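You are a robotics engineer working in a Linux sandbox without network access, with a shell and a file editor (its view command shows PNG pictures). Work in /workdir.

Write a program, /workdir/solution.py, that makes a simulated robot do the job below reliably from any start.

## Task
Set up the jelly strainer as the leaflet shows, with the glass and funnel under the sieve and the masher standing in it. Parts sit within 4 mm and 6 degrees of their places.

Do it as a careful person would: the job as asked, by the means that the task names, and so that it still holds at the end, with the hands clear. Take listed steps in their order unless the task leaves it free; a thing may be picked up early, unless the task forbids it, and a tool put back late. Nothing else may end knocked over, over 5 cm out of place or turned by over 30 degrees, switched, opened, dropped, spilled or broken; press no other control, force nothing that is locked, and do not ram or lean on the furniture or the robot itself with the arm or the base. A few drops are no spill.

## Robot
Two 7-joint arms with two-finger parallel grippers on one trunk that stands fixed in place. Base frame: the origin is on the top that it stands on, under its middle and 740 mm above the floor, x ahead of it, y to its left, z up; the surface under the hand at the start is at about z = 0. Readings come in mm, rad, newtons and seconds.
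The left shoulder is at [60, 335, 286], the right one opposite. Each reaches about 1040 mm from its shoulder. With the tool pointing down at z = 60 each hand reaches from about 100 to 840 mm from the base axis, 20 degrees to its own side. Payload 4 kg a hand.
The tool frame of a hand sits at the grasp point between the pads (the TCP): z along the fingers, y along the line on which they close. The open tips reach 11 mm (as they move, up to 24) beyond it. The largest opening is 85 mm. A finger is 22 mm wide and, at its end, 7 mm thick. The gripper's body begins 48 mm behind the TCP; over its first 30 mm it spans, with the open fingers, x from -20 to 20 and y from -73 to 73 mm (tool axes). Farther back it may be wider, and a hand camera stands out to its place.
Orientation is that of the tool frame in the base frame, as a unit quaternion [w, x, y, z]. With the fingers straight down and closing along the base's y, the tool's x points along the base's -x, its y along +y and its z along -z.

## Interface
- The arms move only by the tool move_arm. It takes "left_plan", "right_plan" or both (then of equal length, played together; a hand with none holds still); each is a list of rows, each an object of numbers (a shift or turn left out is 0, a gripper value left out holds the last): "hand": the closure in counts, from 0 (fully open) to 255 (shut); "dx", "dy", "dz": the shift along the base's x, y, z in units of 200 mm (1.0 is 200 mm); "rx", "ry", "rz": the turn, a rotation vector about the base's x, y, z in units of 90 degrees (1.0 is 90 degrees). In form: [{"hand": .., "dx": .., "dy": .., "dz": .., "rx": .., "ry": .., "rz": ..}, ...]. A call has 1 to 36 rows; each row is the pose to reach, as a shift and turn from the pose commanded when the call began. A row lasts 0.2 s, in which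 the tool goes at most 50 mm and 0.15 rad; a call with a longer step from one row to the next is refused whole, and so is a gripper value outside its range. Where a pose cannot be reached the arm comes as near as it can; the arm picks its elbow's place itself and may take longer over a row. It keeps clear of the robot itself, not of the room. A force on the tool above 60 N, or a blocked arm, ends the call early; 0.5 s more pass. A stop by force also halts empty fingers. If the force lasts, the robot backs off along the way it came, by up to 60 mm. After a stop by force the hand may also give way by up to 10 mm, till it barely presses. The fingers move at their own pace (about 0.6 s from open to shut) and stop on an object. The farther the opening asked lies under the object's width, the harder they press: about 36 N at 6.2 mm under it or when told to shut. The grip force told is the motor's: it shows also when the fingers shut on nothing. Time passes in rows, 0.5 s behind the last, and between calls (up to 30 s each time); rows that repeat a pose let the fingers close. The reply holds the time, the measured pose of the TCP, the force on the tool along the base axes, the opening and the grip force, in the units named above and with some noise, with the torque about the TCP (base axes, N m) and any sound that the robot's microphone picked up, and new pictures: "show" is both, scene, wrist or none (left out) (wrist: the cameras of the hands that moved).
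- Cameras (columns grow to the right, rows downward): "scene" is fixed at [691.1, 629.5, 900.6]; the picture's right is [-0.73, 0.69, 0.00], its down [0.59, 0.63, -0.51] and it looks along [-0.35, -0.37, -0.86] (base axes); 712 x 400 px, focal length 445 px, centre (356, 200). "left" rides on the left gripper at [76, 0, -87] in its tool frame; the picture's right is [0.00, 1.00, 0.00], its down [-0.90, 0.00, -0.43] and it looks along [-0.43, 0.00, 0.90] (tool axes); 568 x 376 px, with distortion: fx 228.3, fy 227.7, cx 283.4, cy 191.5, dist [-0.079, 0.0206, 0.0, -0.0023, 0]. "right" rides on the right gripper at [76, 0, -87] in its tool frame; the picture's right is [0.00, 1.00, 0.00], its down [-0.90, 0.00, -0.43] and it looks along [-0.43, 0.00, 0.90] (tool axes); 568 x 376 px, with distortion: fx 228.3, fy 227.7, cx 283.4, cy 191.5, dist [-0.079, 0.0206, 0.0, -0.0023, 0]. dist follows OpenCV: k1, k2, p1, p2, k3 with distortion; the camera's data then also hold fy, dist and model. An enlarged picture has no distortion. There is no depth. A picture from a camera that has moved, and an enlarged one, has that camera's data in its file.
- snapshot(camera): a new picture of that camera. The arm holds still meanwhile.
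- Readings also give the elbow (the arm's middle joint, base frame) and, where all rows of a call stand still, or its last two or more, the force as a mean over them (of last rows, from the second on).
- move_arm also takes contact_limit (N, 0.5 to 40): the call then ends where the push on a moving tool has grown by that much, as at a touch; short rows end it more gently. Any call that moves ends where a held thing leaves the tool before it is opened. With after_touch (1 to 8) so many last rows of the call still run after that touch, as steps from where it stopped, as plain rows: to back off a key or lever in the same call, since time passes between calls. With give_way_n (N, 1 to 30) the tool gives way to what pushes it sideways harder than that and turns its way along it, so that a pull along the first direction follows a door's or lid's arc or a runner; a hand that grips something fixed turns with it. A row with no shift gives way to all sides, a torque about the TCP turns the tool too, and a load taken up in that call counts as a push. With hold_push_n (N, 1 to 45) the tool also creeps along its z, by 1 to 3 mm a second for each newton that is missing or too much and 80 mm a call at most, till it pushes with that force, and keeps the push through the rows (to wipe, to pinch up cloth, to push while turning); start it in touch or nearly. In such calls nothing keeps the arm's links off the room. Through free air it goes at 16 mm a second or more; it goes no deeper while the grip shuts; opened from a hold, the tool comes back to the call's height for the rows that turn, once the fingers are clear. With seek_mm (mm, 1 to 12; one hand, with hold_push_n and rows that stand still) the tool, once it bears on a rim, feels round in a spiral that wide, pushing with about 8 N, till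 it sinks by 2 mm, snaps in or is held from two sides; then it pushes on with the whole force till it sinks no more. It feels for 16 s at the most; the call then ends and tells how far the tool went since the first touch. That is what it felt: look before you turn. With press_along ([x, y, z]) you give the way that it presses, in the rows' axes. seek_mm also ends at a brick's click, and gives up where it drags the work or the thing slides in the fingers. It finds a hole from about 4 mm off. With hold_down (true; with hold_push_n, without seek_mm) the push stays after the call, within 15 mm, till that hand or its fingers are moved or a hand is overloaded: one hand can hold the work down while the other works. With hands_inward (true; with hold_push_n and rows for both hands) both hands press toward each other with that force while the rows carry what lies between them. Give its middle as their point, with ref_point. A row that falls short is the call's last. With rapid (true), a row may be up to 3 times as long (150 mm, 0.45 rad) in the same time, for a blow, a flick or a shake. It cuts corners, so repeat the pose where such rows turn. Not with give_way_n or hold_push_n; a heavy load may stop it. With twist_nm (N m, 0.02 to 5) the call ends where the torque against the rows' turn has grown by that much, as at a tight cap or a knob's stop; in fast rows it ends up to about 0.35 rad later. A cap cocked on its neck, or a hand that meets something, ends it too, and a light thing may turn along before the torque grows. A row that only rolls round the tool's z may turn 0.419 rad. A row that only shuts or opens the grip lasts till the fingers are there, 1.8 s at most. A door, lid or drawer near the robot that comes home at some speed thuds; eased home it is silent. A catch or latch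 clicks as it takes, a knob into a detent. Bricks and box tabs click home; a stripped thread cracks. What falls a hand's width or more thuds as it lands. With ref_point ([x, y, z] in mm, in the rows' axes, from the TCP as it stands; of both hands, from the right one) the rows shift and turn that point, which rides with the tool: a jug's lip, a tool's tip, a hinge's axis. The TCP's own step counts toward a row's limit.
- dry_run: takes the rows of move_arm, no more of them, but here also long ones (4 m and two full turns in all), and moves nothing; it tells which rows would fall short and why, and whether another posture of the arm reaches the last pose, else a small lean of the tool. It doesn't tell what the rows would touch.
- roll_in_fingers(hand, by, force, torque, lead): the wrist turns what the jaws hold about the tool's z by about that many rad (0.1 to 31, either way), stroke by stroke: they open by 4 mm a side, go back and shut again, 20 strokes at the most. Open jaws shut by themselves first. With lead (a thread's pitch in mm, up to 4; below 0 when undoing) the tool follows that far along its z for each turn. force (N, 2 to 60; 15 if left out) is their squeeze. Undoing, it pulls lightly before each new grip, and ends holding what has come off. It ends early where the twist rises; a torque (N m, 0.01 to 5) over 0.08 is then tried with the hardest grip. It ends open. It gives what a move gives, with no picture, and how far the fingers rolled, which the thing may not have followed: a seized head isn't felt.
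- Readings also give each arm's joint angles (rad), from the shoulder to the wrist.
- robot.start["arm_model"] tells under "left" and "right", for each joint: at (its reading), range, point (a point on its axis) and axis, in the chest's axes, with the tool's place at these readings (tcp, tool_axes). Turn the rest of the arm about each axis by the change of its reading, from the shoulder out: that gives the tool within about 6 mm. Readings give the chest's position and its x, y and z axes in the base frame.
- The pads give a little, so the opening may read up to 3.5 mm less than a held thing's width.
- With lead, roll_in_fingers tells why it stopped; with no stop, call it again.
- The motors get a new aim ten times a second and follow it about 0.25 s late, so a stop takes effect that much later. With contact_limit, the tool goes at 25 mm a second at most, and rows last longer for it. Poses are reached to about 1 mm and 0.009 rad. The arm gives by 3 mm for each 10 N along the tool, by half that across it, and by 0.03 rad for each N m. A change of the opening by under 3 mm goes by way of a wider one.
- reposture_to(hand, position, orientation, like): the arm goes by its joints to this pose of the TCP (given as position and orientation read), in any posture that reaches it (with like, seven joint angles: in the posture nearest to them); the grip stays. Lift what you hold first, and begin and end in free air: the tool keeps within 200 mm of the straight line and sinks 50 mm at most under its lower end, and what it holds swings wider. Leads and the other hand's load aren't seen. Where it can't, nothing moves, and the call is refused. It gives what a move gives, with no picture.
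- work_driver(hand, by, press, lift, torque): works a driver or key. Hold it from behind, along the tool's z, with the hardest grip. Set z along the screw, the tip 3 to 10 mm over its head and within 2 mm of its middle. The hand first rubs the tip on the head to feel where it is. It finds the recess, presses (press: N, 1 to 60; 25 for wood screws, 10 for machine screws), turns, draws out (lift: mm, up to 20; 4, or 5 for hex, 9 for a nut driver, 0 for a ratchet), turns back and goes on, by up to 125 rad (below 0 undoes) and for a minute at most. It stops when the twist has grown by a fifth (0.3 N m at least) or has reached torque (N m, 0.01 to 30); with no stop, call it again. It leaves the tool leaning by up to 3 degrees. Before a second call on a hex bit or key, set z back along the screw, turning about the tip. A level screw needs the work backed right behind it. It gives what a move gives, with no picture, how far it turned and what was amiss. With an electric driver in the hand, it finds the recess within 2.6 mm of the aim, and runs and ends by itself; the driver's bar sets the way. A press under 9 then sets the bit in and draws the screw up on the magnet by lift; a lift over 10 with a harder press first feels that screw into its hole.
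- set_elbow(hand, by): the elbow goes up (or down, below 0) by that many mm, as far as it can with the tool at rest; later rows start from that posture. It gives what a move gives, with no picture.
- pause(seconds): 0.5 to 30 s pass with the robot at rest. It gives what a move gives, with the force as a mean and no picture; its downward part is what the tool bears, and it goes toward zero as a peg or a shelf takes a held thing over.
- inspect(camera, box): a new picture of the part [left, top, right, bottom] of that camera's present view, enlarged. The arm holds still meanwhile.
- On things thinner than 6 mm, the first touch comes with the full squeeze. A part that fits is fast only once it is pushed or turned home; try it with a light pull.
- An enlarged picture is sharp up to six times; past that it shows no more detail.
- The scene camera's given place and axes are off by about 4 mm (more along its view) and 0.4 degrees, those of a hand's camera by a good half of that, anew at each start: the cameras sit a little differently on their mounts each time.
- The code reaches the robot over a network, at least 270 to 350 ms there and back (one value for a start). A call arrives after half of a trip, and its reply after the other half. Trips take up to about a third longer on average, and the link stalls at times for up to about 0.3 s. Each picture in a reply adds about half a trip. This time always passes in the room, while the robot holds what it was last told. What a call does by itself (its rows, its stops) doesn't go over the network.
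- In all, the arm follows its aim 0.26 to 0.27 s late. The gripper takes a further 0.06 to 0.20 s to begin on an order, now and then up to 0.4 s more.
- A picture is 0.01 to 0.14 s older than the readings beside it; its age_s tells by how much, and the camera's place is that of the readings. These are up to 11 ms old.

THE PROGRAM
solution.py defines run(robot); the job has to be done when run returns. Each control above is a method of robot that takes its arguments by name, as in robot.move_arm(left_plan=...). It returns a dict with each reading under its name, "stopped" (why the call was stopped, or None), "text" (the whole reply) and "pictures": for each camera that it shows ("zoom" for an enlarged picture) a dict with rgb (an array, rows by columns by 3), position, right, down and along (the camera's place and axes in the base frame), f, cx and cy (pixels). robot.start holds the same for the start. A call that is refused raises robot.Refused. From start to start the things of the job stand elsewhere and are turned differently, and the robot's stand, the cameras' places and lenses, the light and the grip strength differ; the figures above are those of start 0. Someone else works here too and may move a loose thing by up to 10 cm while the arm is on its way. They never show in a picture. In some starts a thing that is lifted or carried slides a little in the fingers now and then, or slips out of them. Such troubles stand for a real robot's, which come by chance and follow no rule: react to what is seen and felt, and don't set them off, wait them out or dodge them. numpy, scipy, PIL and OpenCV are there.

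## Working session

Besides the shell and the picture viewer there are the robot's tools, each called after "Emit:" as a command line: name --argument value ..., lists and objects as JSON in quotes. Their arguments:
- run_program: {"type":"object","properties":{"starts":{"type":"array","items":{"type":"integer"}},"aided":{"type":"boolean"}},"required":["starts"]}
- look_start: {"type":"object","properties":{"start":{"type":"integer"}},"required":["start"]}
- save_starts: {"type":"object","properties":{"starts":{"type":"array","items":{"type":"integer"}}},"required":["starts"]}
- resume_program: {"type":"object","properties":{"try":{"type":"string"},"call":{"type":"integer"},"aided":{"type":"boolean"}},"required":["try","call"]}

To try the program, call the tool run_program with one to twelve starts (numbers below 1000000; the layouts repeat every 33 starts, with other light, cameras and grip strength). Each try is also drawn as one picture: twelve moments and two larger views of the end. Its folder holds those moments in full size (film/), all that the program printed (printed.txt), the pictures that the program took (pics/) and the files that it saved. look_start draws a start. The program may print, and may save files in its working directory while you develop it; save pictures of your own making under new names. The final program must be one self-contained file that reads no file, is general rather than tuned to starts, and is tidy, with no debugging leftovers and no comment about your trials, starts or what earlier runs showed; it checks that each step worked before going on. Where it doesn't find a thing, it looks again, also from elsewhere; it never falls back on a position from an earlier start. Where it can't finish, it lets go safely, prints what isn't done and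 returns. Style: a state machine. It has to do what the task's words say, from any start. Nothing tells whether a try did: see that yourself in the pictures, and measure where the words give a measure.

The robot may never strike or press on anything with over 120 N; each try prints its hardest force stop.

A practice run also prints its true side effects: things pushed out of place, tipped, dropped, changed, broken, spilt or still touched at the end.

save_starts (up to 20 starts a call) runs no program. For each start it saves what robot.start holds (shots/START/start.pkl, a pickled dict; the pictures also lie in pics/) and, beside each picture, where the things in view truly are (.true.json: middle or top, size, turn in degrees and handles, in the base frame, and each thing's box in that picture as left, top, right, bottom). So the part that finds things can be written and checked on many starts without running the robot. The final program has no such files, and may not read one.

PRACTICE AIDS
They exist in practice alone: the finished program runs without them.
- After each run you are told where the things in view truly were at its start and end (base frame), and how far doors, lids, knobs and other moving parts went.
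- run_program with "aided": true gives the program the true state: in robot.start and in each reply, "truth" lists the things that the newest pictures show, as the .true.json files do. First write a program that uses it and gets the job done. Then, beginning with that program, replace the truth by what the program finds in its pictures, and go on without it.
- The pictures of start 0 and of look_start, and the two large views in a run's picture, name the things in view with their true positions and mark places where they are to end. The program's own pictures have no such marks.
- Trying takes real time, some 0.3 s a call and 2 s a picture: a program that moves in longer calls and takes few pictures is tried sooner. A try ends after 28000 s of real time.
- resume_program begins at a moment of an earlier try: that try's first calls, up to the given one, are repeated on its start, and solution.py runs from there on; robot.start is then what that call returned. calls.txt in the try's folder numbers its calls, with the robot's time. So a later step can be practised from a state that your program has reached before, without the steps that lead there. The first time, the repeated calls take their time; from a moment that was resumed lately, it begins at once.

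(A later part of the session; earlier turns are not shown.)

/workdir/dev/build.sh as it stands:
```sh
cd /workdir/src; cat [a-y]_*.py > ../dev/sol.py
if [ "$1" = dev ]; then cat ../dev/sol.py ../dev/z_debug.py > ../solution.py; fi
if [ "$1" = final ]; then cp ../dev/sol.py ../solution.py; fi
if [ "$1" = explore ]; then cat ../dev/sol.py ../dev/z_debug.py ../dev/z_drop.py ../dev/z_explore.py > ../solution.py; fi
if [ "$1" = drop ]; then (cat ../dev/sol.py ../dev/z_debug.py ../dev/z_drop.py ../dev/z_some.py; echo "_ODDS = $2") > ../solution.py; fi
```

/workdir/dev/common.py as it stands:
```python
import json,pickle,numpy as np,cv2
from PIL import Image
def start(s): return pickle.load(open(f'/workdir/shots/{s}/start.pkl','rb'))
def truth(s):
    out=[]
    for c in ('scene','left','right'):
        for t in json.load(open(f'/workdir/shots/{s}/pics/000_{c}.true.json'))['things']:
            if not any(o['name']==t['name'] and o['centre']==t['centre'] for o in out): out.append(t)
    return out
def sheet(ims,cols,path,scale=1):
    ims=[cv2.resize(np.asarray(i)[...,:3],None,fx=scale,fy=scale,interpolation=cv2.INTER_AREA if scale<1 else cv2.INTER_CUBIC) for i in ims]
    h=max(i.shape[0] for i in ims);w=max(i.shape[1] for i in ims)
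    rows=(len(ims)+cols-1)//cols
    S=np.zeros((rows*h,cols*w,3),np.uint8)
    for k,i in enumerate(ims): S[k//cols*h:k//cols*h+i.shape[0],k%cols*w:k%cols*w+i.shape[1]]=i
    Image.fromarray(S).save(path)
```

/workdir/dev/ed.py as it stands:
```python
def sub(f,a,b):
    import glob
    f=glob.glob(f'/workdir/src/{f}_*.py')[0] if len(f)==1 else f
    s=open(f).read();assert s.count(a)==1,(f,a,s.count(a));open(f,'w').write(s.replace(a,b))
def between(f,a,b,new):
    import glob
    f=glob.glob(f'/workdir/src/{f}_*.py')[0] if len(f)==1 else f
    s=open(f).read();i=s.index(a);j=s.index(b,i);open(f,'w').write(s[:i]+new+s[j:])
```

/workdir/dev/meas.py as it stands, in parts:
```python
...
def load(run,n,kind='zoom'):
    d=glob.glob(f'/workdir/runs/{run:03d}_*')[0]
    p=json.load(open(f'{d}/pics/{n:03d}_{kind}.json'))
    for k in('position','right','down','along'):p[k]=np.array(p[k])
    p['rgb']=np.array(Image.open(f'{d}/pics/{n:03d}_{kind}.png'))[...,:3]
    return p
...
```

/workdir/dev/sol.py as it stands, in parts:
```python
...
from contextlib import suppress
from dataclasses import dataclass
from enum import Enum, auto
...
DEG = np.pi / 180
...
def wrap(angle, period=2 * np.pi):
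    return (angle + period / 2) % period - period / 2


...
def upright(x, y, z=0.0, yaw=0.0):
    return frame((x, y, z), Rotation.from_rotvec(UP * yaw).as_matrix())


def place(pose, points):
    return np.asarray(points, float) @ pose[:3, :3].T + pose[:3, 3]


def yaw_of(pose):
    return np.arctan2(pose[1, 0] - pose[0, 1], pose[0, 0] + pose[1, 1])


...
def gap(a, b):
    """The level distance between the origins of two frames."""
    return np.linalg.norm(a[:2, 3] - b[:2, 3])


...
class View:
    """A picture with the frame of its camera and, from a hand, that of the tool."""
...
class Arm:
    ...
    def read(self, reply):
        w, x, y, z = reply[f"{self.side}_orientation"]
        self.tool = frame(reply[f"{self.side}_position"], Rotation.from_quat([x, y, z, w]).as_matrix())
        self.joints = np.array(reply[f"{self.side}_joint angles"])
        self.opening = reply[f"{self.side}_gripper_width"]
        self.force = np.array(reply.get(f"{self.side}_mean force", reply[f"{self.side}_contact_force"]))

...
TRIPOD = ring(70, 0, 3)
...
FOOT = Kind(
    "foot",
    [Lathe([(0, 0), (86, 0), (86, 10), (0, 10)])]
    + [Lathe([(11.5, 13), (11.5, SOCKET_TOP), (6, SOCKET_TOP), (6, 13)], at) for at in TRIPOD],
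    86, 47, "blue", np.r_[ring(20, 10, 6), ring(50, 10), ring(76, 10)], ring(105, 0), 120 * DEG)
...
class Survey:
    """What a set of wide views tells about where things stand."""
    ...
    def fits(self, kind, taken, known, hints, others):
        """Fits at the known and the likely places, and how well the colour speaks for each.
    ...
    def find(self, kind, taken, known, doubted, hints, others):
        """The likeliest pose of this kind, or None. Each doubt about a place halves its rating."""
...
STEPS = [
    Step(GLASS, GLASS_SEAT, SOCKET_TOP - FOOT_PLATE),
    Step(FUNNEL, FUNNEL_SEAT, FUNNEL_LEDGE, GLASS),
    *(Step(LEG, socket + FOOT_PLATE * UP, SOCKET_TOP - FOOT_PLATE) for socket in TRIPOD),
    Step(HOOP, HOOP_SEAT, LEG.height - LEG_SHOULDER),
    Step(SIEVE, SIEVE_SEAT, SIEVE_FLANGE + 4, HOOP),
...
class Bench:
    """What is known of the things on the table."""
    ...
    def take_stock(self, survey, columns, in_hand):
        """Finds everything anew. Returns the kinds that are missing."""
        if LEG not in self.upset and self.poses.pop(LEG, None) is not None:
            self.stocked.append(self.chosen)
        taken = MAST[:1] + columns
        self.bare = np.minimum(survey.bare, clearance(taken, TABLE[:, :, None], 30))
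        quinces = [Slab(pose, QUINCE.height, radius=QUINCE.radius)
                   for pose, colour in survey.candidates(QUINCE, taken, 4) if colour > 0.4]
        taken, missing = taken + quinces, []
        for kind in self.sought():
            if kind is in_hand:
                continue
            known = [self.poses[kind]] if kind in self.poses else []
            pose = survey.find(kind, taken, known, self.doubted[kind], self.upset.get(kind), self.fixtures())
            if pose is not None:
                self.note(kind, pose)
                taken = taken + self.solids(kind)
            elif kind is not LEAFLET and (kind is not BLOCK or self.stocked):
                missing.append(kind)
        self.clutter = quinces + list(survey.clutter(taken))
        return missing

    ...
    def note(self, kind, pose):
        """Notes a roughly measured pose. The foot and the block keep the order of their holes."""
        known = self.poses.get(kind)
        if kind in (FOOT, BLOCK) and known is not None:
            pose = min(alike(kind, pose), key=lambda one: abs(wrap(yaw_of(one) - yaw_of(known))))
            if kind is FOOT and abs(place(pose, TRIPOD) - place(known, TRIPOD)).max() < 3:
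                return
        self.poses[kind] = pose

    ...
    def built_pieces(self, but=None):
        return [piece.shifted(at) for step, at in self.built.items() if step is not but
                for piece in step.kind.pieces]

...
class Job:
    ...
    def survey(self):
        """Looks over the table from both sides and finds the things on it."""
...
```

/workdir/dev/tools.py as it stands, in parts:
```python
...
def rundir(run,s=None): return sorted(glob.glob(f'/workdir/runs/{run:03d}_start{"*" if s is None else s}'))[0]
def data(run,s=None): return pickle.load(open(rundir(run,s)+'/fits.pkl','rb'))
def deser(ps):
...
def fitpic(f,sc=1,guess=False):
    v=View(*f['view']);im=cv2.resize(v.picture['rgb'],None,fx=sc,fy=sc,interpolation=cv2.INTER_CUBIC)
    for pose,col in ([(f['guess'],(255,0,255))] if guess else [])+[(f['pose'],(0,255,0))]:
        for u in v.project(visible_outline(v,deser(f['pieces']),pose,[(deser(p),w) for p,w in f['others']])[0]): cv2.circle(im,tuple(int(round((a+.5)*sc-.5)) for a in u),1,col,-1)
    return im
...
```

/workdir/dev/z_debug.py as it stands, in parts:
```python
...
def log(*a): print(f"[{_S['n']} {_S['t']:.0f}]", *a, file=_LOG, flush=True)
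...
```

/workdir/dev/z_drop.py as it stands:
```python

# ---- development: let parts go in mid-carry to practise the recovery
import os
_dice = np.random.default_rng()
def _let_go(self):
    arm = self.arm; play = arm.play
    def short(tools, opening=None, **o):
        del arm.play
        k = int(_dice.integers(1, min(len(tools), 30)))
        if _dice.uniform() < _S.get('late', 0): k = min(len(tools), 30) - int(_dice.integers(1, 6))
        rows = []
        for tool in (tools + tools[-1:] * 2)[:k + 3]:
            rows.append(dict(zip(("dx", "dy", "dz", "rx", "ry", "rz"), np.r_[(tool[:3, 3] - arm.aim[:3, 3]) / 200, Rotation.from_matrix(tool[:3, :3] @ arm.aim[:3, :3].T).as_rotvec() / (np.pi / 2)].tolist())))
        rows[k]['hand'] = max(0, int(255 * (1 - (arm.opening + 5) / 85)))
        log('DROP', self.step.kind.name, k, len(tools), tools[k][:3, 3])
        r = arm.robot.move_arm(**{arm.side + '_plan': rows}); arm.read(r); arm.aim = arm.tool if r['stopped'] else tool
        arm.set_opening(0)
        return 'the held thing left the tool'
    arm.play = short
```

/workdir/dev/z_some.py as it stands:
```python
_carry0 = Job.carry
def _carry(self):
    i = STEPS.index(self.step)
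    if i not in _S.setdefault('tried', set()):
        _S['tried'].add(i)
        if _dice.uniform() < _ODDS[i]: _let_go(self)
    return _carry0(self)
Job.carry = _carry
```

Emit:
run_program --starts '[4,7,11,13,15,16]' --aided true

```text
start 4: the program ran to its end; ended at 674 s after 301 calls; force stops 0; side effects: none; picture: runs/045_start4/film.png
truly, at the start (base frame, mm): strainer foot middle [298.0, -90.0, 24.0], turned 6.0 degrees; strainer leg middle [413.0, 164.0, 107.0], turned -116.0 degrees; strainer leg middle [391.0, 119.0, 107.0], turned -116.0 degrees; strainer leg middle [369.0, 74.0, 107.0], turned -116.0 degrees; jelly glass middle [267.0, 59.0, 39.0], turned -81.0 degrees; jam funnel middle [185.0, 217.0, 23.0], turned 46.0 degrees; sieve hoop middle [100.0, -192.0, 8.0], turned -86.0 degrees; cone sieve middle [246.0, -389.0, 42.0], turned 64.0 degrees; wooden masher middle [401.0, -297.0, 61.0], turned 12.0 degrees; leaflet middle [584.0, -174.0, 133.0], turned -89.0 degrees; leg block middle [391.0, 119.0, 19.0], turned -116.0 degrees; windfall quince middle [603.0, -526.0, 42.0], turned -90.0 degrees; windfall quince middle [521.0, -611.0, 42.0], turned 10.0 degrees; stewing pan middle [580.0, 405.0, 46.0], turned 75.0 degrees; windfall quince middle [645.0, -628.0, 37.0], turned -40.0 degrees
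truly, at the end (base frame, mm): strainer foot middle [298.0, -90.0, 24.0], turned 6.0 degrees; strainer leg middle [242.0, -132.0, 112.0], turned -114.0 degrees; strainer leg middle [290.0, -21.0, 112.0], turned -121.0 degrees; strainer leg middle [362.0, -119.0, 112.0], turned -115.0 degrees; jelly glass middle [297.0, -89.0, 52.0], turned -82.0 degrees; jam funnel middle [297.0, -88.0, 100.0], turned 44.0 degrees; sieve hoop middle [310.0, -96.0, 199.0], turned -114.0 degrees; cone sieve middle [298.0, -92.0, 180.0], turned 75.0 degrees; wooden masher middle [298.0, -92.0, 203.0], turned 15.0 degrees; leg block middle [391.0, 119.0, 19.0], turned -116.0 degrees
carry: the held thing left the tool
carry: stopped in row 10 (right hand): the held thing left the tool; the commanded pose is now the measured one
The strainer is set up.

start 7: the program ran to its end; ended at 1880 s after 644 calls; force stops 0; side effects: strainer leg0 on the floor; picture: runs/045_start7/film.png
truly, at the start (base frame, mm): strainer foot middle [241.0, 59.0, 24.0], turned -89.0 degrees; strainer leg middle [414.0, 294.0, 107.0], turned -95.0 degrees; strainer leg middle [409.0, 244.0, 107.0], turned -95.0 degrees; strainer leg middle [405.0, 194.0, 107.0], turned -95.0 degrees; jelly glass middle [312.0, 198.0, 39.0], turned 0.0 degrees; jam funnel middle [230.0, 332.0, 23.0], turned 51.0 degrees; sieve hoop middle [185.0, -136.0, 8.0], turned 0.0 degrees; cone sieve middle [271.0, -305.0, 42.0], turned 90.0 degrees; wooden masher middle [407.0, -85.0, 61.0], turned 115.0 degrees; leg block middle [410.0, 244.0, 19.0], turned -95.0 degrees; leaflet middle [632.0, 39.0, 133.0], turned -96.0 degrees; windfall quince middle [603.0, -376.0, 42.0], turned -90.0 degrees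; windfall quince middle [521.0, -461.0, 42.0], turned 10.0 degrees
truly, at the end (base frame, mm): strainer foot middle [241.0, 51.0, 24.0], turned -87.0 degrees; strainer leg middle [202.0, 109.0, 112.0], turned -91.0 degrees; strainer leg middle [310.0, 54.0, 112.0], turned 103.0 degrees; jelly glass middle [241.0, 50.0, 52.0], turned -13.0 degrees; jam funnel middle [241.0, 49.0, 100.0], turned 60.0 degrees; sieve hoop middle [232.0, 60.0, 195.0], turned 32.0 degrees; cone sieve middle [239.0, 50.0, 174.0], turned -131.0 degrees; wooden masher middle [347.0, -153.0, 20.0], turned 172.0 degrees; windfall quince middle [521.0, -461.0, 42.0], turned 10.0 degrees
carry: the held thing left the tool
carry: the held thing left the tool
lay_down: the sieve had to be put down for a new grip
carry: the held thing left the tool
audit: no longer seen in place: leg
examine: the leg is not where it was
carry: stopped in row 7 (left hand): the held thing left the tool; the commanded pose is now the measured one
examine: the leg is not where it was
approach: the leg is not where it was
approach: the leg is not where it was
examine: the leg is not where it was
examine: the leg is not where it was
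examine: the leg is not where it was
shove: the leg is out of reach
examine: the leg is not where it was
examine: the leg is not where it was
Not in place: leg, masher

start 11: the program ran to its end; ended at 897 s after 300 calls; force stops 0; side effects: none; picture: runs/045_start11/film.png
truly, at the start (base frame, mm): strainer foot middle [212.0, 165.0, 24.0], turned -83.0 degrees; strainer leg middle [378.0, 419.0, 107.0], turned -114.0 degrees; strainer leg middle [358.0, 374.0, 107.0], turned -114.0 degrees; strainer leg middle [337.0, 328.0, 107.0], turned -114.0 degrees; jelly glass middle [239.0, 356.0, 39.0], turned -93.0 degrees; jam funnel middle [106.0, 454.0, 23.0], turned 116.0 degrees; sieve hoop middle [146.0, -102.0, 8.0], turned 168.0 degrees; cone sieve middle [372.0, -77.0, 42.0], turned -168.0 degrees; wooden masher middle [370.0, 213.0, 61.0], turned 32.0 degrees; leaflet middle [598.0, 204.0, 133.0], turned -96.0 degrees; stewing pan middle [530.0, 655.0, 46.0], turned 75.0 degrees; leg block middle [358.0, 374.0, 19.0], turned -114.0 degrees; windfall quince middle [553.0, -276.0, 42.0], turned -90.0 degrees
truly, at the end (base frame, mm): strainer foot middle [212.0, 165.0, 24.0], turned -83.0 degrees; strainer leg middle [378.0, 419.0, 107.0], turned -114.0 degrees; strainer leg middle [358.0, 374.0, 107.0], turned -114.0 degrees; strainer leg middle [337.0, 328.0, 107.0], turned -114.0 degrees; jelly glass middle [321.0, 218.0, 27.0], turned -13.0 degrees; jam funnel middle [106.0, 454.0, 23.0], turned 116.0 degrees; sieve hoop middle [146.0, -102.0, 8.0], turned 168.0 degrees; cone sieve middle [372.0, -77.0, 42.0], turned -168.0 degrees; wooden masher middle [376.0, 213.0, 61.0], turned 34.0 degrees; windfall quince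 middle [471.0, -361.0, 42.0], turned 10.0 degrees; windfall quince middle [553.0, -276.0, 42.0], turned -90.0 degrees
carry: the held thing left the tool
shove: the glass is out of reach
examine: the glass is not where it was
shove: the glass is out of reach
shove: the glass is out of reach
examine: the glass is not where it was
examine: the glass is not where it was
examine: the glass is not where it was
examine: the glass is not where it was
examine: the glass is not where it was
examine: the glass is not where it was
examine: the glass is not where it was
Not in place: glass, funnel, leg, leg, leg, hoop, sieve, masher

start 13: the program ran to its end; ended at 1540 s after 552 calls; force stops 0; side effects: none; picture: runs/045_start13/film.png
truly, at the start (base frame, mm): strainer foot middle [357.0, -112.0, 24.0], turned -86.0 degrees; strainer leg middle [340.0, 110.0, 107.0], turned -90.0 degrees; strainer leg middle [340.0, 60.0, 107.0], turned -90.0 degrees; jelly glass middle [433.0, 56.0, 39.0], turned -160.0 degrees; jam funnel middle [220.0, 139.0, 23.0], turned 35.0 degrees; sieve hoop middle [94.0, -177.0, 8.0], turned 97.0 degrees; cone sieve middle [247.0, -353.0, 42.0], turned 116.0 degrees; wooden masher middle [426.0, -280.0, 61.0], turned 87.0 degrees; leaflet middle [623.0, -138.0, 133.0], turned -100.0 degrees; leg block middle [340.0, 110.0, 19.0], turned -90.0 degrees; windfall quince middle [603.0, -526.0, 42.0], turned -90.0 degrees; windfall quince middle [521.0, -611.0, 42.0], turned 10.0 degrees; stewing pan middle [580.0, 405.0, 46.0], turned 75.0 degrees; windfall quince middle [645.0, -628.0, 37.0], turned -40.0 degrees
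truly, at the end (base frame, mm): strainer foot middle [357.0, -112.0, 24.0], turned -86.0 degrees; strainer leg middle [325.0, -175.0, 112.0], turned -90.0 degrees; strainer leg middle [319.0, -54.0, 112.0], turned -90.0 degrees; strainer leg middle [426.0, -109.0, 112.0], turned -94.0 degrees; jelly glass middle [357.0, -113.0, 52.0], turned -160.0 degrees; jam funnel middle [357.0, -113.0, 100.0], turned 36.0 degrees; sieve hoop middle [350.0, -125.0, 199.0], turned 152.0 degrees; cone sieve middle [356.0, -111.0, 179.0], turned 116.0 degrees; wooden masher middle [636.0, -401.0, 19.0], turned 31.0 degrees; leg block middle [340.0, 110.0, 19.0], turned -90.0 degrees
approach: the hoop is not where it was
carry: the held thing left the tool
carry: the held thing left the tool
examine: the masher is not where it was
examine: the masher is not where it was
examine: the masher is not where it was
shove: the masher had to be pushed to where it can be gripped
shove: the masher had to be pushed to where it can be gripped
shove: the masher is out of reach
shove: the masher had to be pushed to where it can be gripped
shove: the masher is out of reach
shove: the masher is out of reach
shove: the masher is out of reach
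examine: the masher is not where it was
Not in place: masher

start 15: the program ran to its end; ended at 728 s after 300 calls; force stops 0; side effects: none; picture: runs/045_start15/film.png
truly, at the start (base frame, mm): strainer foot middle [247.0, 100.0, 24.0], turned -90.0 degrees; strainer leg middle [323.0, 368.0, 107.0], turned -91.0 degrees; strainer leg middle [322.0, 318.0, 107.0], turned -91.0 degrees; strainer leg middle [321.0, 268.0, 107.0], turned -91.0 degrees; jelly glass middle [230.0, 278.0, 39.0], turned 29.0 degrees; jam funnel middle [186.0, 433.0, 23.0], turned 9.0 degrees; sieve hoop middle [233.0, -85.0, 8.0], turned -90.0 degrees; cone sieve middle [387.0, -206.0, 42.0], turned -8.0 degrees; wooden masher middle [255.0, -241.0, 61.0], turned 113.0 degrees; stewing pan middle [580.0, 605.0, 46.0], turned 75.0 degrees; leaflet middle [498.0, 120.0, 133.0], turned -96.0 degrees; leg block middle [322.0, 318.0, 19.0], turned -91.0 degrees
truly, at the end (base frame, mm): strainer foot middle [247.0, 100.0, 24.0], turned -90.0 degrees; strainer leg middle [212.0, 39.0, 112.0], turned -91.0 degrees; strainer leg middle [212.0, 161.0, 112.0], turned -91.0 degrees; strainer leg middle [317.0, 100.0, 112.0], turned -91.0 degrees; jelly glass middle [248.0, 100.0, 52.0], turned 18.0 degrees; jam funnel middle [248.0, 101.0, 100.0], turned 9.0 degrees; sieve hoop middle [259.0, 101.0, 199.0], turned -90.0 degrees; cone sieve middle [246.0, 100.0, 180.0], turned -6.0 degrees; wooden masher middle [248.0, 100.0, 203.0], turned 123.0 degrees; leg block middle [322.0, 318.0, 19.0], turned -91.0 degrees; windfall quince middle [521.0, -411.0, 42.0], turned 10.0 degrees
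approach: the glass is not where it was
carry: the held thing left the tool
carry: the held thing left the tool
carry: stopped in row 7 (left hand): the held thing left the tool; the commanded pose is now the measured one
The strainer is set up.

start 16: the program ran to its end; ended at 1909 s after 653 calls; force stops 0; side effects: none; picture: runs/045_start16/film.png
truly, at the start (base frame, mm): strainer foot middle [212.0, 93.0, 24.0], turned -93.0 degrees; strainer leg middle [380.0, 353.0, 107.0], turned -86.0 degrees; strainer leg middle [383.0, 303.0, 107.0], turned -86.0 degrees; strainer leg middle [387.0, 253.0, 107.0], turned -86.0 degrees; jelly glass middle [167.0, 267.0, 39.0], turned 141.0 degrees; jam funnel middle [391.0, 136.0, 23.0], turned 64.0 degrees; sieve hoop middle [141.0, -165.0, 8.0], turned 152.0 degrees; cone sieve middle [316.0, -267.0, 42.0], turned -11.0 degrees; wooden masher middle [428.0, -66.0, 61.0], turned 20.0 degrees; stewing pan middle [580.0, 605.0, 46.0], turned 75.0 degrees; leg block middle [383.0, 303.0, 19.0], turned -86.0 degrees; leaflet middle [606.0, 210.0, 133.0], turned -94.0 degrees
truly, at the end (base frame, mm): strainer foot middle [212.0, 93.0, 24.0], turned -93.0 degrees; strainer leg middle [173.0, 35.0, 112.0], turned -179.0 degrees; strainer leg middle [129.0, 262.0, 6.0], turned -100.0 degrees; strainer leg middle [281.0, 90.0, 112.0], turned -82.0 degrees; jelly glass middle [212.0, 93.0, 52.0], turned 126.0 degrees; jam funnel middle [212.0, 92.0, 100.0], turned 63.0 degrees; sieve hoop middle [223.0, 94.0, 195.0], turned -94.0 degrees; cone sieve middle [212.0, 93.0, 174.0], turned -18.0 degrees; wooden masher middle [428.0, -66.0, 61.0], turned 20.0 degrees; leg block middle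 [383.0, 303.0, 19.0], turned -86.0 degrees
carry: the held thing left the tool
lay_down: the leg had to be put down for a new grip
carry: the held thing left the tool
check: the hoop does not seem to sit right
carry: the held thing left the tool
audit: no longer seen in place: leg, hoop
shove: the leg had to be pushed to where it can be gripped
grasp: the fingers, 0 mm apart, do not hold the leg
examine: the leg is not where it was
approach: the leg seems to be out of reach
examine: the leg is not where it was
shove: the leg is out of reach
examine: the leg is not where it was
examine: the leg is not where it was
approach: the leg is not where it was
examine: the leg is not where it was
grasp: the fingers, 0 mm apart, do not hold the leg
Not in place: leg, hoop, sieve, masher
```

```bash
cd /workdir/dev; python story.py 45 | sed -E 's/AUD[0-9]+f? m[.0-9]+ l[0-9\/]+ e[0-9?]+ d[0-9]+; //g; s/is not where it was/nw/g' | cut -c1-900
```

```text
== 045_start11
45 DROP glass 6 10  220,208,184 | EXA20 m.77 l92/92 e1 @316,179,28; <69 SHO: glass is out of reach> EXA21 m.23 l92 e? @-69,561,34; <92 EXA: glass nw> EXA22 m.70 l92/92 e1 @316,179,29; <116 SHO: glass is out of reach> EXA23 m.74 l92/92 e1 @316,179,29; <137 SHO: glass is out of reach> EXA24 m.23 l102 e? @-69,-483,42; <159 EXA: glass nw> EXA25 m.16 l89 e? @567,528,31; <178 EXA: glass nw> EXA26 m.27 l179 e? @213,160,46; <202 EXA: glass nw> EXA27 m.19 l86 e? @-53,-533,25; <225 EXA: glass nw> EXA28 m.32 l95 e? @-72,609,37; <251 EXA: glass nw> EXA29 m.29 l94 e? @493,629,40; <274 EXA: glass nw> EXA30 m.24 l92 e? @-69,555,25; <295 EXA: glass nw> 
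== 045_start13
<159 APP: hoop nw> EXA54 m.82 l0/0 e14 @88,-102,0; APP55 m.82 l0/0 e14 d1; APP56 m.59 l0/0 e14 d1; APP57 m.55 l0/0 e14 d1; APP58 m.82 l0/0 e14 d1; GRA59 m.80 l0/0 e14 d0; 
196 DROP hoop 14 15  387,-156,264 | EXA67 m.77 l2/2 e13 @356,-113,191; APP68 m.76 l0/0 e1 d1; GRA69 m.78 l0/0 e1 d0; INS70 m.79 l3/3 e1 d6; CHE72 m.76 l1/1 e1 d3; 
254 DROP masher 2 11  426,-281,228 | EXA87 m.32 l90/53 e30 @430,-288,24; <284 EXA: masher nw> EXA88 m.31 l94 e? @383,-94,40; <308 EXA: masher nw> EXA89 m.15 l165 e? @477,-773,150; <332 EXA: masher nw> EXA90 m.39 l76/53 e15 @438,-288,24; <362 SHO: masher had to be pushed to where it can be gripped> EXA103 m.75 l95/95 e1 @442,-361,26; <397 SHO: masher had to be pushed to where it can be gripped> EXA116 m.81 l95/95 e1 @550,-413,25; <426 SHO: masher is out of reach> EXA117 m.78 l94/95 e1 @551,-413,25; <454 SHO: masher had to be pushed to where it can be gripped> EXA130 m.83 l94/94 e1 @603,-350,23; <483 SHO: masher is out of reach> EXA131 m.84 l94/94 e1 @603,-350,23; <505 SHO: masher is out of reach> EXA132 m.84 l94/94 e1 @603,-350,23; <526 SHO: masher is out of reach> EXA133 m.29 l8 e? @617,-367,2; <548 EXA: masher nw> 
== 045_start15
<41 APP: glass nw> EXA19 m.68 l0/0 e1 @227,334,-0; APP20 m.69 l0/0 e0 d1; GRA21 m.54 l0/0 e1 d0; 
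72 DROP glass 10 13  246,100,189 | EXA22 m.73 l0/0 e1 @248,100,13; APP23 m.73 l0/0 e1 d2; GRA24 m.88 l0/0 e1 d0; INS25 m.91 l0/0 e1 d1; CHE27 m.87 l0/0 e1 d0; 
199 DROP sieve 12 13  280,67,337 | EXA64 m.75 l0/0 e1 @246,101,138; APP65 m.70 l0/0 e0 d1; GRA66 m.73 l0/0 e0 d0; <240 CAR: row 7 (left hand): held thing left tool> EXA79 m.67 l0/0 e1 @255,-241,0; APP80 m.65 l0/0 e1 d1; GRA81 m.69 l0/0 e1 d0; INS82 m.80 l0/1 e0 d0; CHE84 m.73 l0/0 e0 d1; 
== 045_start16
122 DROP leg 13 15  173,34,256 | EXA46 m.88 l90/90 e2 @148,26,6; APP47 m.98 l90/90 e2 d1; GRA48 m.97 l90/90 e2 d0; LAY49 m.87 l81/88 e18 d32; <171 LAY: leg had to be put down for a new grip> EXA56 m.89 l90/90 e1 @414,4,6; APP57 m.85 l90/90 e2 d1; GRA58 m.80 l90/90 e2 d0; INS59 m.78 l1/0 e2 d3; CHE61 m.86 l0/0 e2 d1; 
231 DROP hoop 18 19  158,93,265 | EXA74 m.78 l10/10 e12 @206,92,204; APP75 m.79 l10/10 e12 d0; APP76 m.56 l10/10 e12 d0; APP77 m.56 l10/10 e12 d0; APP78 m.79 l10/10 e12 d0; GRA79 m.76 l10/10 e12 d0; INS80 m.79 l0/1 e12 d2; CHE82 m.35 l1/11 e13 d3; <279 CHE: hoop does not seem to sit right> EXA83 m.79 l10/11 e13 @211,93,186; APP84 m.80 l10/11 e13 d0; APP85 m.59 l10/11 e13 d0; APP86 m.56 l10/11 e13 d0; APP87 m.80 l10/11 e13 d0; GRA88 m.81 l10/11 e13 d0; INS89 m.79 l1/1 e13 d1; CHE91 m.40 l2/11 e13 d2; 
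316 DROP sieve 13 14  223,138,339 | <348 AUD: no longer seen in place: leg, hoop> EXA114 m.75 l90 e? @52,260,1; <380 SHO: leg had to be pushed to where it can be gripped> EXA121 m.54 l90 e? @-97,690,22; APP122 m.59 l90 e? d6; GRA123 m.67 l90 e? d2; <420 GRA: fingers, 0 mm apart, do not hold leg> EXA130 m.27 l93 e? @558,526,15; <453 EXA: leg nw> EXA131 m.39 l9 e? @627,619,-15; <474 APP: leg seems to be out of reach> EXA132 m.30 l90 e? @620,687,16; <496 EXA: leg nw> EXA133 m.39 l5 e? @170,169,-16; <520 SHO: leg is out of reach> EXA134 m.27 l82 e? @448,515,-17; <543 EXA: leg nw> EXA135 m.24 l92 e? @437,543,16; <564 EXA: leg nw> EXA136 m.51 l170 e? @578,659,209; APP137 m.08 l170 e? d3; <591 APP: leg nw> EXA138 m.21 l99 e? @678,535,20; <613 EXA: leg nw> EXA139 m.64 l90 e? @-104,727,-16; APP140 m.41 l90 e? d2; GRA141 m.44 l90 e? d0; <648 GRA: fingers, 0 mm apart, do not hold leg> 
== 045_start4
189 DROP sieve 10 13  331,-123,373 | EXA61 m.76 l24/24 e1 @329,-141,23; APP62 m.79 l24/24 e1 d0; GRA63 m.80 l24/24 e1 d0; <227 CAR: row 10 (right hand): held thing left tool> EXA72 m.76 l0/0 e1 @320,-213,-0; APP73 m.79 l0/0 e1 d0; GRA74 m.79 l0/0 e1 d0; INS75 m.77 l2/3 e1 d5; INS76f m.59 l0/0 e2 d1; CHE77 m.76 l0/0 e1 d1; 
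== 045_start7
89 DROP leg 6 8  312,61,256 | EXA34 m.90 l91/90 e0 @370,29,7; APP35 m.91 l91/90 e1 d1; GRA36 m.90 l91/90 e1 d0; INS37 m.78 l4/4 e2 d11; CHE39 m.84 l0/0 e2 d1; 
219 DROP sieve 11 14  291,16,368 | EXA68 m.76 l180/180 e1 @351,-158,84; APP69 m.73 l180/180 e1 d0; GRA70 m.60 l180/180 e1 d0; LAY71 m.22 l73/81 e11 d11; <271 LAY: sieve had to be put down for a new grip> EXA80 m.71 l66/66 e1 @246,-217,23; APP81 m.67 l66/66 e1 d0; GRA82 m.58 l66/67 e1 d2; INS83 m.69 l7/7 e1 d12; CHE85 m.67 l0/0 e1 d0; 
326 DROP masher 4 11  378,-58,312 | <358 AUD: no longer seen in place: leg> EXA108 m.29 l172 e? @636,573,201; <381 EXA: leg nw> EXA109 m.70 l180/0 e31 @208,-3,180; APP110 m.64 l180/0 e31 d1; GRA111 m.78 l180/0 e31 d1; <415 CAR: row 7 (left hand): held thing left tool> EXA132 m.32 l171 e? @544,597,167; <454 EXA: leg nw> EXA133 m.38 l89 e? @-99,-472,3; APP134 m.34 l89 e? d3; <484 APP: leg nw> EXA135 m.38 l155 e? @670,442,230; APP136 m.05 l155 e? d3; <511 APP: leg nw> EXA137 m.25 l81 e? @645,546,-12; <533 EXA: leg nw> EXA138 m.29 l178 e? @667,501,230; <554 EXA: leg nw> EXA139 m.29 l173 e? @622,465,198; <576 EXA: leg nw> EXA140 m.42 l165 e? @568,550,186; <597 SHO: leg is out of reach> EXA141 m.26 l152 e? @559,498,189; <618 EXA: leg nw> EXA142 m.33 l115 e? @621,637,56; <640 EXA: leg nw> 
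```

```bash
cd /workdir/dev; export OMP_NUM_THREADS=1; grep -E "fit (8[6-9]|9[0-9]|10[0-9]) " ../runs/045_start7/log.txt | sed -E 's/ +/ /g; s/\[[^]]*\] lean/lean/' | cut -c1-125; python - <<'E'
from tools import *
F=data(45,7)['fits']
ii=[i for i in range(86,110) if F[i]['name']=='leg' and F[i]['pose'][1,3]<10][:6];print(ii)
ims=[cv2.resize(fitpic(F[i]),(420,400)) for i in (ii+ii)[:6]]
Image.fromarray(np.vstack([np.hstack(ims[:3]),np.hstack(ims[3:])])).save('/workdir/v/a.png')
E
```

```text
[321 781] fit 86 masher m0.73 n147 [407.17 -84.11 0. ] d [-0.31 -0.24 0. ] lean 0.0 E[0.2 0.9 0. ] 0
[324 786] fit 87 masher m0.67 n156 [407.17 -84.08 0. ] d [-0.01 0.03 0. ] lean 0.0 E[0.2 0.9 0. ] 0
[348 847] fit 88 foot m0.50 n802 [241.94 60.93 0. ] d [0.2 1.97 0. ] lean 0.0 E[ 0.9 1.9 -0.5] 0
[348 847] fit 89 foot m0.47 n136 [243.95 62.75 0. ] d [2.22 3.79 0. ] lean 0.0 E[ 3. 3.8 -0.5] 0
[348 847] fit 90 glass m0.91 n42 [241.64 60.59 13.17] d [-0.3 -0.34 0.17] lean 0.2 E[0.6 1.4 0.2] 0
[348 847] fit 91 funnel m0.71 n149 [242.29 62.41 75.83] d [ 0.36 1.48 -1.17] lean 0.4 E[ 2.2 2.3 -1.2] 0
[348 847] fit 92 leg m0.00 n0 [304.28 92.77 13. ] d [0. 0. 0.] lean 0.0 E[-6.7 32.8 -0.5] 0
[348 847] fit 93 leg m0.43 n66 [184.71 98.97 14.39] d [ 1.51 -0.02 1.39] lean 1.3 E[-18.1 -19.6 0.9] 0
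[348 847] fit 94 leg m0.38 n76 [236.91 -5.11 13.07] d [-1.43 3.87 0.07] lean 0.8 E[29.4 -1.7 -0.4] 0
[348 847] fit 95 hoop m0.51 n150 [241.29 60.56 191.6 ] d [-0.65 -0.37 0.6 ] lean 0.2 E[ 7.3 -10.4 0.6] 0
[348 847] fit 96 sieve m0.72 n242 [241.64 60.89 138.74] d [-0.29 -0.04 0.74] lean 0.4 E[0.5 0.7 0.7] 0
[351 856] fit 97 foot m0.46 n701 [241.14 60.7 0. ] d [-0.8 -0.23 0. ] lean 0.0 E[ 0.1 1.7 -0.5] 0
[351 856] fit 98 foot m0.49 n122 [241.05 59.79 0. ] d [-0.89 -1.13 0. ] lean 0.0 E[ 0.1 0.8 -0.5] 0
[351 856] fit 99 leg m0.29 n50 [303.1 88.51 13.38] d [-0.6 -2.52 0.38] lean 0.3 E[-8.4 28.3 -0.1] 0
[351 856] fit 100 leg m0.13 n53 [235.82 -8.85 13.45] d [-0.96 1.22 0.45] lean 0.8 E[27.6 -6.2 -0.1] 0
[355 866] fit 101 foot m0.49 n758 [241.29 59.43 0. ] d [ 0.24 -0.37 0. ] lean 0.0 E[ 0.3 0.4 -0.5] 0
[355 866] fit 102 foot m0.46 n140 [241.41 58.79 0. ] d [ 0.36 -1.01 0. ] lean 0.0 E[ 0.4 -0.2 -0.5] 0
[355 866] fit 103 leg m0.43 n75 [307.98 88.57 11.86] d [ 3.55 -1.08 -1.14] lean 1.3 E[-2. 26.6 -1.7] 0
[355 866] fit 104 leg m0.26 n73 [237.86 -10.21 12.1 ] d [ 1.97 0.16 -0.9 ] lean 1.6 E[33.6 -8.3 -1.4] 0
[358 874] fit 105 foot m0.51 n813 [241.46 60.35 0. ] d [0.17 0.92 0. ] lean 0.0 E[ 0.5 1.4 -0.5] 0
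[358 874] fit 106 foot m0.45 n139 [242.14 58.97 0. ] d [ 0.85 -0.46 0. ] lean 0.0 E[ 1.1 -0. -0.5] 0
[358 874] fit 107 leg m0.00 n0 [236.84 -9.5 13. ] d [0. 0. 0.] lean 0.0 E[29.8 -7.5 -0.5] 0
[381 944] fit 108 leg m0.29 n139 [636. 573.31 200.93] d [ -9. 112.16 198.38] lean 172.3
[403 1021] fit 109 leg m0.70 n67 [207.59 -2.79 179.64] d [-12.97 21.98 159.68] lean 179.8 E[ 0.4 -1. -30.9] 0
[94, 100, 104, 107, 109]
```

View /workdir/v/a.png

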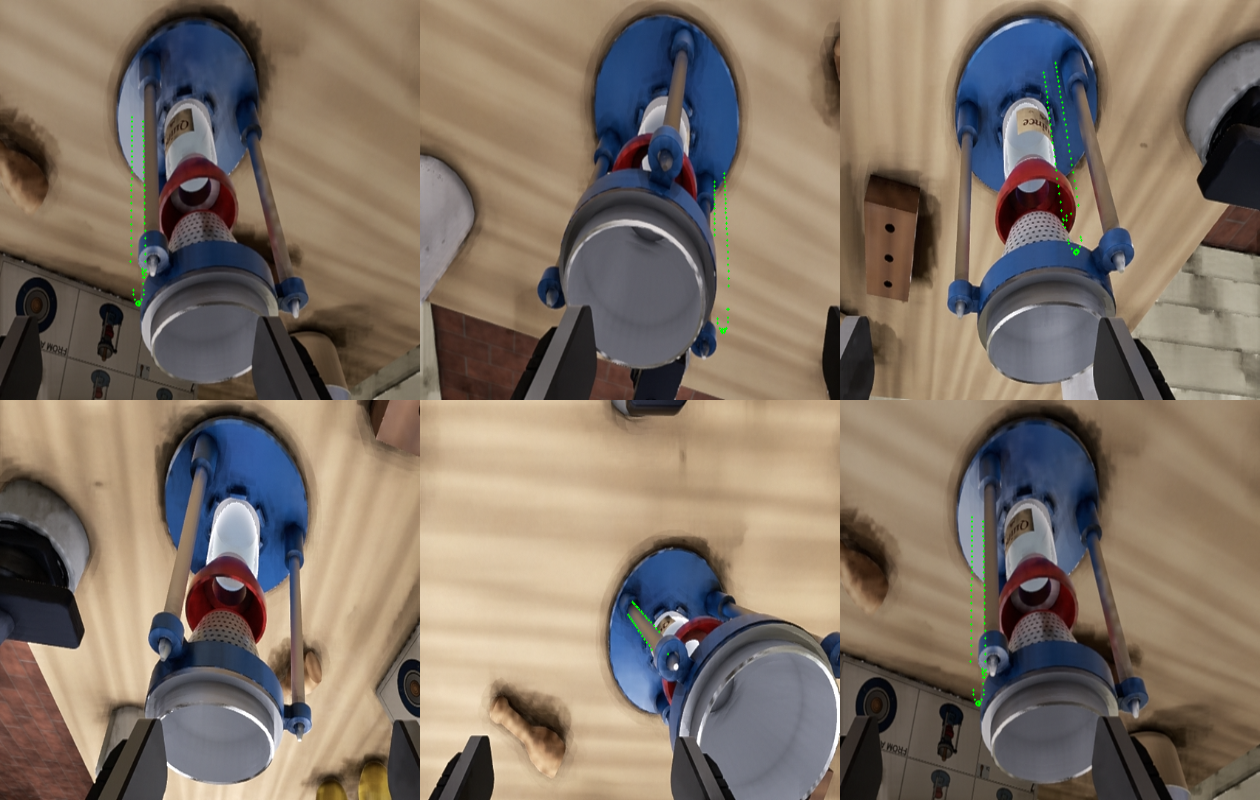

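```bash
cd /workdir/dev; export OMP_NUM_THREADS=1; grep stock ../runs/045_start7/log.txt | cut -c1-50 | head -6; cat > footsurv.py <<'E'
from tools import *
import re,dataclasses
out=[]
for d in sorted(glob.glob('/workdir/runs/04[025]_*')):
    L=open(d+'/log.txt').read().split('\n');D=pickle.load(open(d+'/fits.pkl','rb'));foot=[f for f in D['fits'] if f['name']=='foot' and f['match']>.55][7]['pose'];foot=upright(*foot[:2,3],0,yaw_of(foot))
    nb=0;i=0;seen=set();prev=''
    for l in L:
        m=re.match(r'\[\d+ \d+\] ([A-Z_]+) ',l)
        if m:
            if prev=='CHECK' and m[1]!='SETBACK': nb+=1
            if 'no longer' in l: break
            prev=m[1]
        if ' stock ' in l:
            if nb not in seen and 0<nb<8:
                seen.add(nb);B=Bench();B.built={s:s.seat for s in STEPS[:nb]};S=Survey([View(*v) for v in D['surveys'][i]]);W=dataclasses.replace(FOOT,pieces=FOOT.pieces+B.built_pieces())
                e=lambda p:(round(gap(p,foot)),round(wrap(yaw_of(p)-yaw_of(foot),120*DEG)/DEG)) if p is not None else None
                print(d[14:],nb,*[e(S.find(k,[],kn,[],None,[])) for k in(FOOT,W) for kn in([foot],[])],flush=True)
            i+=1
E
timeout 570 python footsurv.py
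```

```text
[12 24]   stock {'foot': (243, 58, 1), 'hoop': (18
[106 224]   stock {'foot': (242, 60, 1), 'hoop': (
[237 516]   stock {'foot': (241, 58, 7), 'leg bloc
[286 662]   stock {'foot': (241, 59, 0), 'leg bloc
[344 818]   stock {'foot': (242, 59, 29), 'leg blo
[373 897]   stock {'foot': (242, 59, 28), 'leg blo
040_start0 4 (4, 0) (4, 0) (4, 0) (4, 0)
040_start0 5 (3, 0) (3, 0) (4, 0) (4, 0)
040_start0 7 (4, 0) (4, 0) (2, -2) (2, -2)
040_start10 1 (2, 0) (2, 0) (2, 0) (2, 0)
040_start10 3 (2, -1) (2, -1) (2, 0) (2, 0)
040_start10 4 (2, 0) (2, 0) (2, 0) (2, 0)
040_start14 2 (3, 0) (3, 0) (3, 0) (3, 0)
040_start14 5 (3, 0) (3, 0) (3, 0) (3, 0)
040_start19 7 (3, 0) (3, 0) (2, 1) (2, 1)
040_start2 1 (4, -1) (4, -1) (4, -1) (4, -1)
040_start2 4 (4, 0) (4, 0) (5, 0) (5, 0)
040_start2 5 (4, 0) (4, 0) (4, 0) (4, 0)
040_start2 6 (4, 0) (4, 0) (4, 0) (4, 0)
040_start22 2 (4, 0) (4, 0) (4, 0) (4, 0)
040_start22 5 (4, 0) (4, 0) (4, 0) (4, 0)
040_start22 6 (4, 1) (4, 1) (4, 0) (4, 0)
040_start22 7 (5, -6) (5, -6) (5, 0) (5, 0)
040_start5 2 (1, 0) (1, 0) (0, 0) (0, 0)
040_start5 3 (1, 0) (1, 0) (1, 0) (1, 0)
040_start8 1 (7, 0) (7, 0) (7, 0) (7, 0)
040_start8 3 (8, 0) (8, 0) (7, 0) (7, 0)
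040_start8 5 (8, 0) (8, 0) (7, 0) (7, 0)
040_start8 7 (7, 0) (7, 0) (7, -1) (7, -1)
042_start0 6 (1, -3) (1, -3) (1, 0) (1, 0)
042_start0 7 (2, 6) (2, 5) (1, 0) (1, 0)
042_start1 1 (1, 0) (1, 0) (1, 0) (1, 0)
042_start12 1 (2, 0) (2, 0) (2, 0) (2, 0)
042_start12 7 (3, 0) (3, 0) (2, -1) (2, -1)
042_start3 1 (1, 0) (1, 0) (1, 0) (1, 0)
042_start6 1 (3, 0) (3, 0) (3, 0) (3, 0)
042_start9 5 (2, 1) (2, 1) (3, 0) (3, 0)
042_start9 7 (3, 2) (3, 2) (3, 1) (3, 1)
045_start13 5 (3, 0) (3, 0) (1, 0) (1, 0)
045_start13 6 (1, 2) (1, 2) (2, -1) (2, -1)
045_start15 5 (4, 9) (4, 9) (4, -2) (4, -2)
045_start16 4 (2, -1) (2, -1) (3, 0) (3, 0)
045_start16 5 (2, -1) (2, -1) (2, 0) (2, 0)
045_start16 6 (2, 0) (2, 0) (2, 1) (2, 1)
045_start4 6 (2, 1) (2, 1) (3, 0) (3, 0)
045_start7 2 (1, 0) (1, 0) (1, 0) (1, 0)
045_start7 6 (2, 6) (2, 6) (1, 0) (1, 0)
045_start7 7 (2, 28) (2, 28) (0, 0) (0, 0)
```

```bash
cd /workdir/dev; export OMP_NUM_THREADS=1; python - <<'E'
from ed import *
sub('a','from dataclasses import dataclass','from dataclasses import dataclass, replace')
sub('g','''            pose = survey.find(kind, taken, known,''','''            shape = replace(FOOT, pieces=FOOT.pieces + self.built_pieces()) if kind is FOOT else kind
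            pose = survey.find(shape, taken, known,''')
sub('g','place(known, TRIPOD)).max() < 3:','place(known, TRIPOD)).max() < 4:')
E
sh build.sh; grep stock ../runs/045_start13/log.txt | sed -n '1p;4,14p' | sed -E "s/'//g" | cut -c1-230; python - <<'E'
from tools import *
F=data(45,13)['fits'];G=data(45,11)['fits']
ims=[cv2.resize(fitpic(f),(420,330)) for f in [F[i] for i in (87,90,103,116)]+[G[20]]]+[cv2.resize(np.array(Image.open(sorted(glob.glob('/workdir/runs/045_start13/film/*'))[-1]))[...,:3],(420,330))]
Image.fromarray(np.vstack([np.hstack(ims[:3]),np.hstack(ims[3:])])).save('/workdir/v/a.png')
E
```

```text
[14 29]   stock {foot: (359, -114, 3), hoop: (106, -173, -53), funnel: (223, 142, 0), leg block: (343, 112, 90), sieve: (246, -352, 0), glass: (432, 54, 0), masher: (427, -282, 0), leaflet: (624, -137, -100)} 5 620.0 inf
[271 603]   stock {foot: (358, -112, 4), leg block: (340, 110, 90), leaflet: (626, -138, -99), masher: (425, -289, -4)} 4 620.0 inf
[301 688]   stock {foot: (357, -112, 4), leg block: (340, 110, 91), leaflet: (626, -138, -99), masher: (391, -117, 158)} 4 620.0 inf
[324 750]   stock {foot: (357, -112, 4), leg block: (341, 110, 90), leaflet: (626, -138, -99), masher: (468, -779, -83)} 5 620.0 inf
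[348 816]   stock {foot: (359, -114, 6), leg block: (341, 110, 90), leaflet: (626, -138, -99), masher: (439, -286, -22)} 3 620.0 inf
[377 922]   stock {foot: (359, -114, 6), leg block: (342, 110, 90), leaflet: (626, -138, -99), masher: (443, -361, -16)} 4 620.0 inf
[412 1046]   stock {foot: (357, -112, 4), leg block: (341, 110, 90), leaflet: (626, -139, -99), masher: (549, -408, -24)} 4 620.0 inf
[441 1143]   stock {foot: (358, -114, 5), leg block: (341, 110, 90), leaflet: (626, -138, -99), masher: (561, -418, 0)} 4 620.0 inf
[469 1248]   stock {foot: (358, -113, 2), leg block: (342, 110, 91), leaflet: (627, -139, -98), masher: (602, -349, -56)} 4 620.0 inf
[498 1345]   stock {foot: (357, -112, 4), leg block: (341, 110, 90), leaflet: (626, -138, -99), masher: (632, -383, 0)} 4 620.0 inf
[520 1420]   stock {foot: (357, -112, 4), leg block: (341, 109, 90), leaflet: (627, -139, -98), masher: (668, -383, -105)} 5 620.0 inf
[541 1492]   stock {foot: (357, -112, 4), leg block: (342, 110, 91), leaflet: (627, -139, -98), masher: (592, -366, -44)} 4 620.0 inf
```

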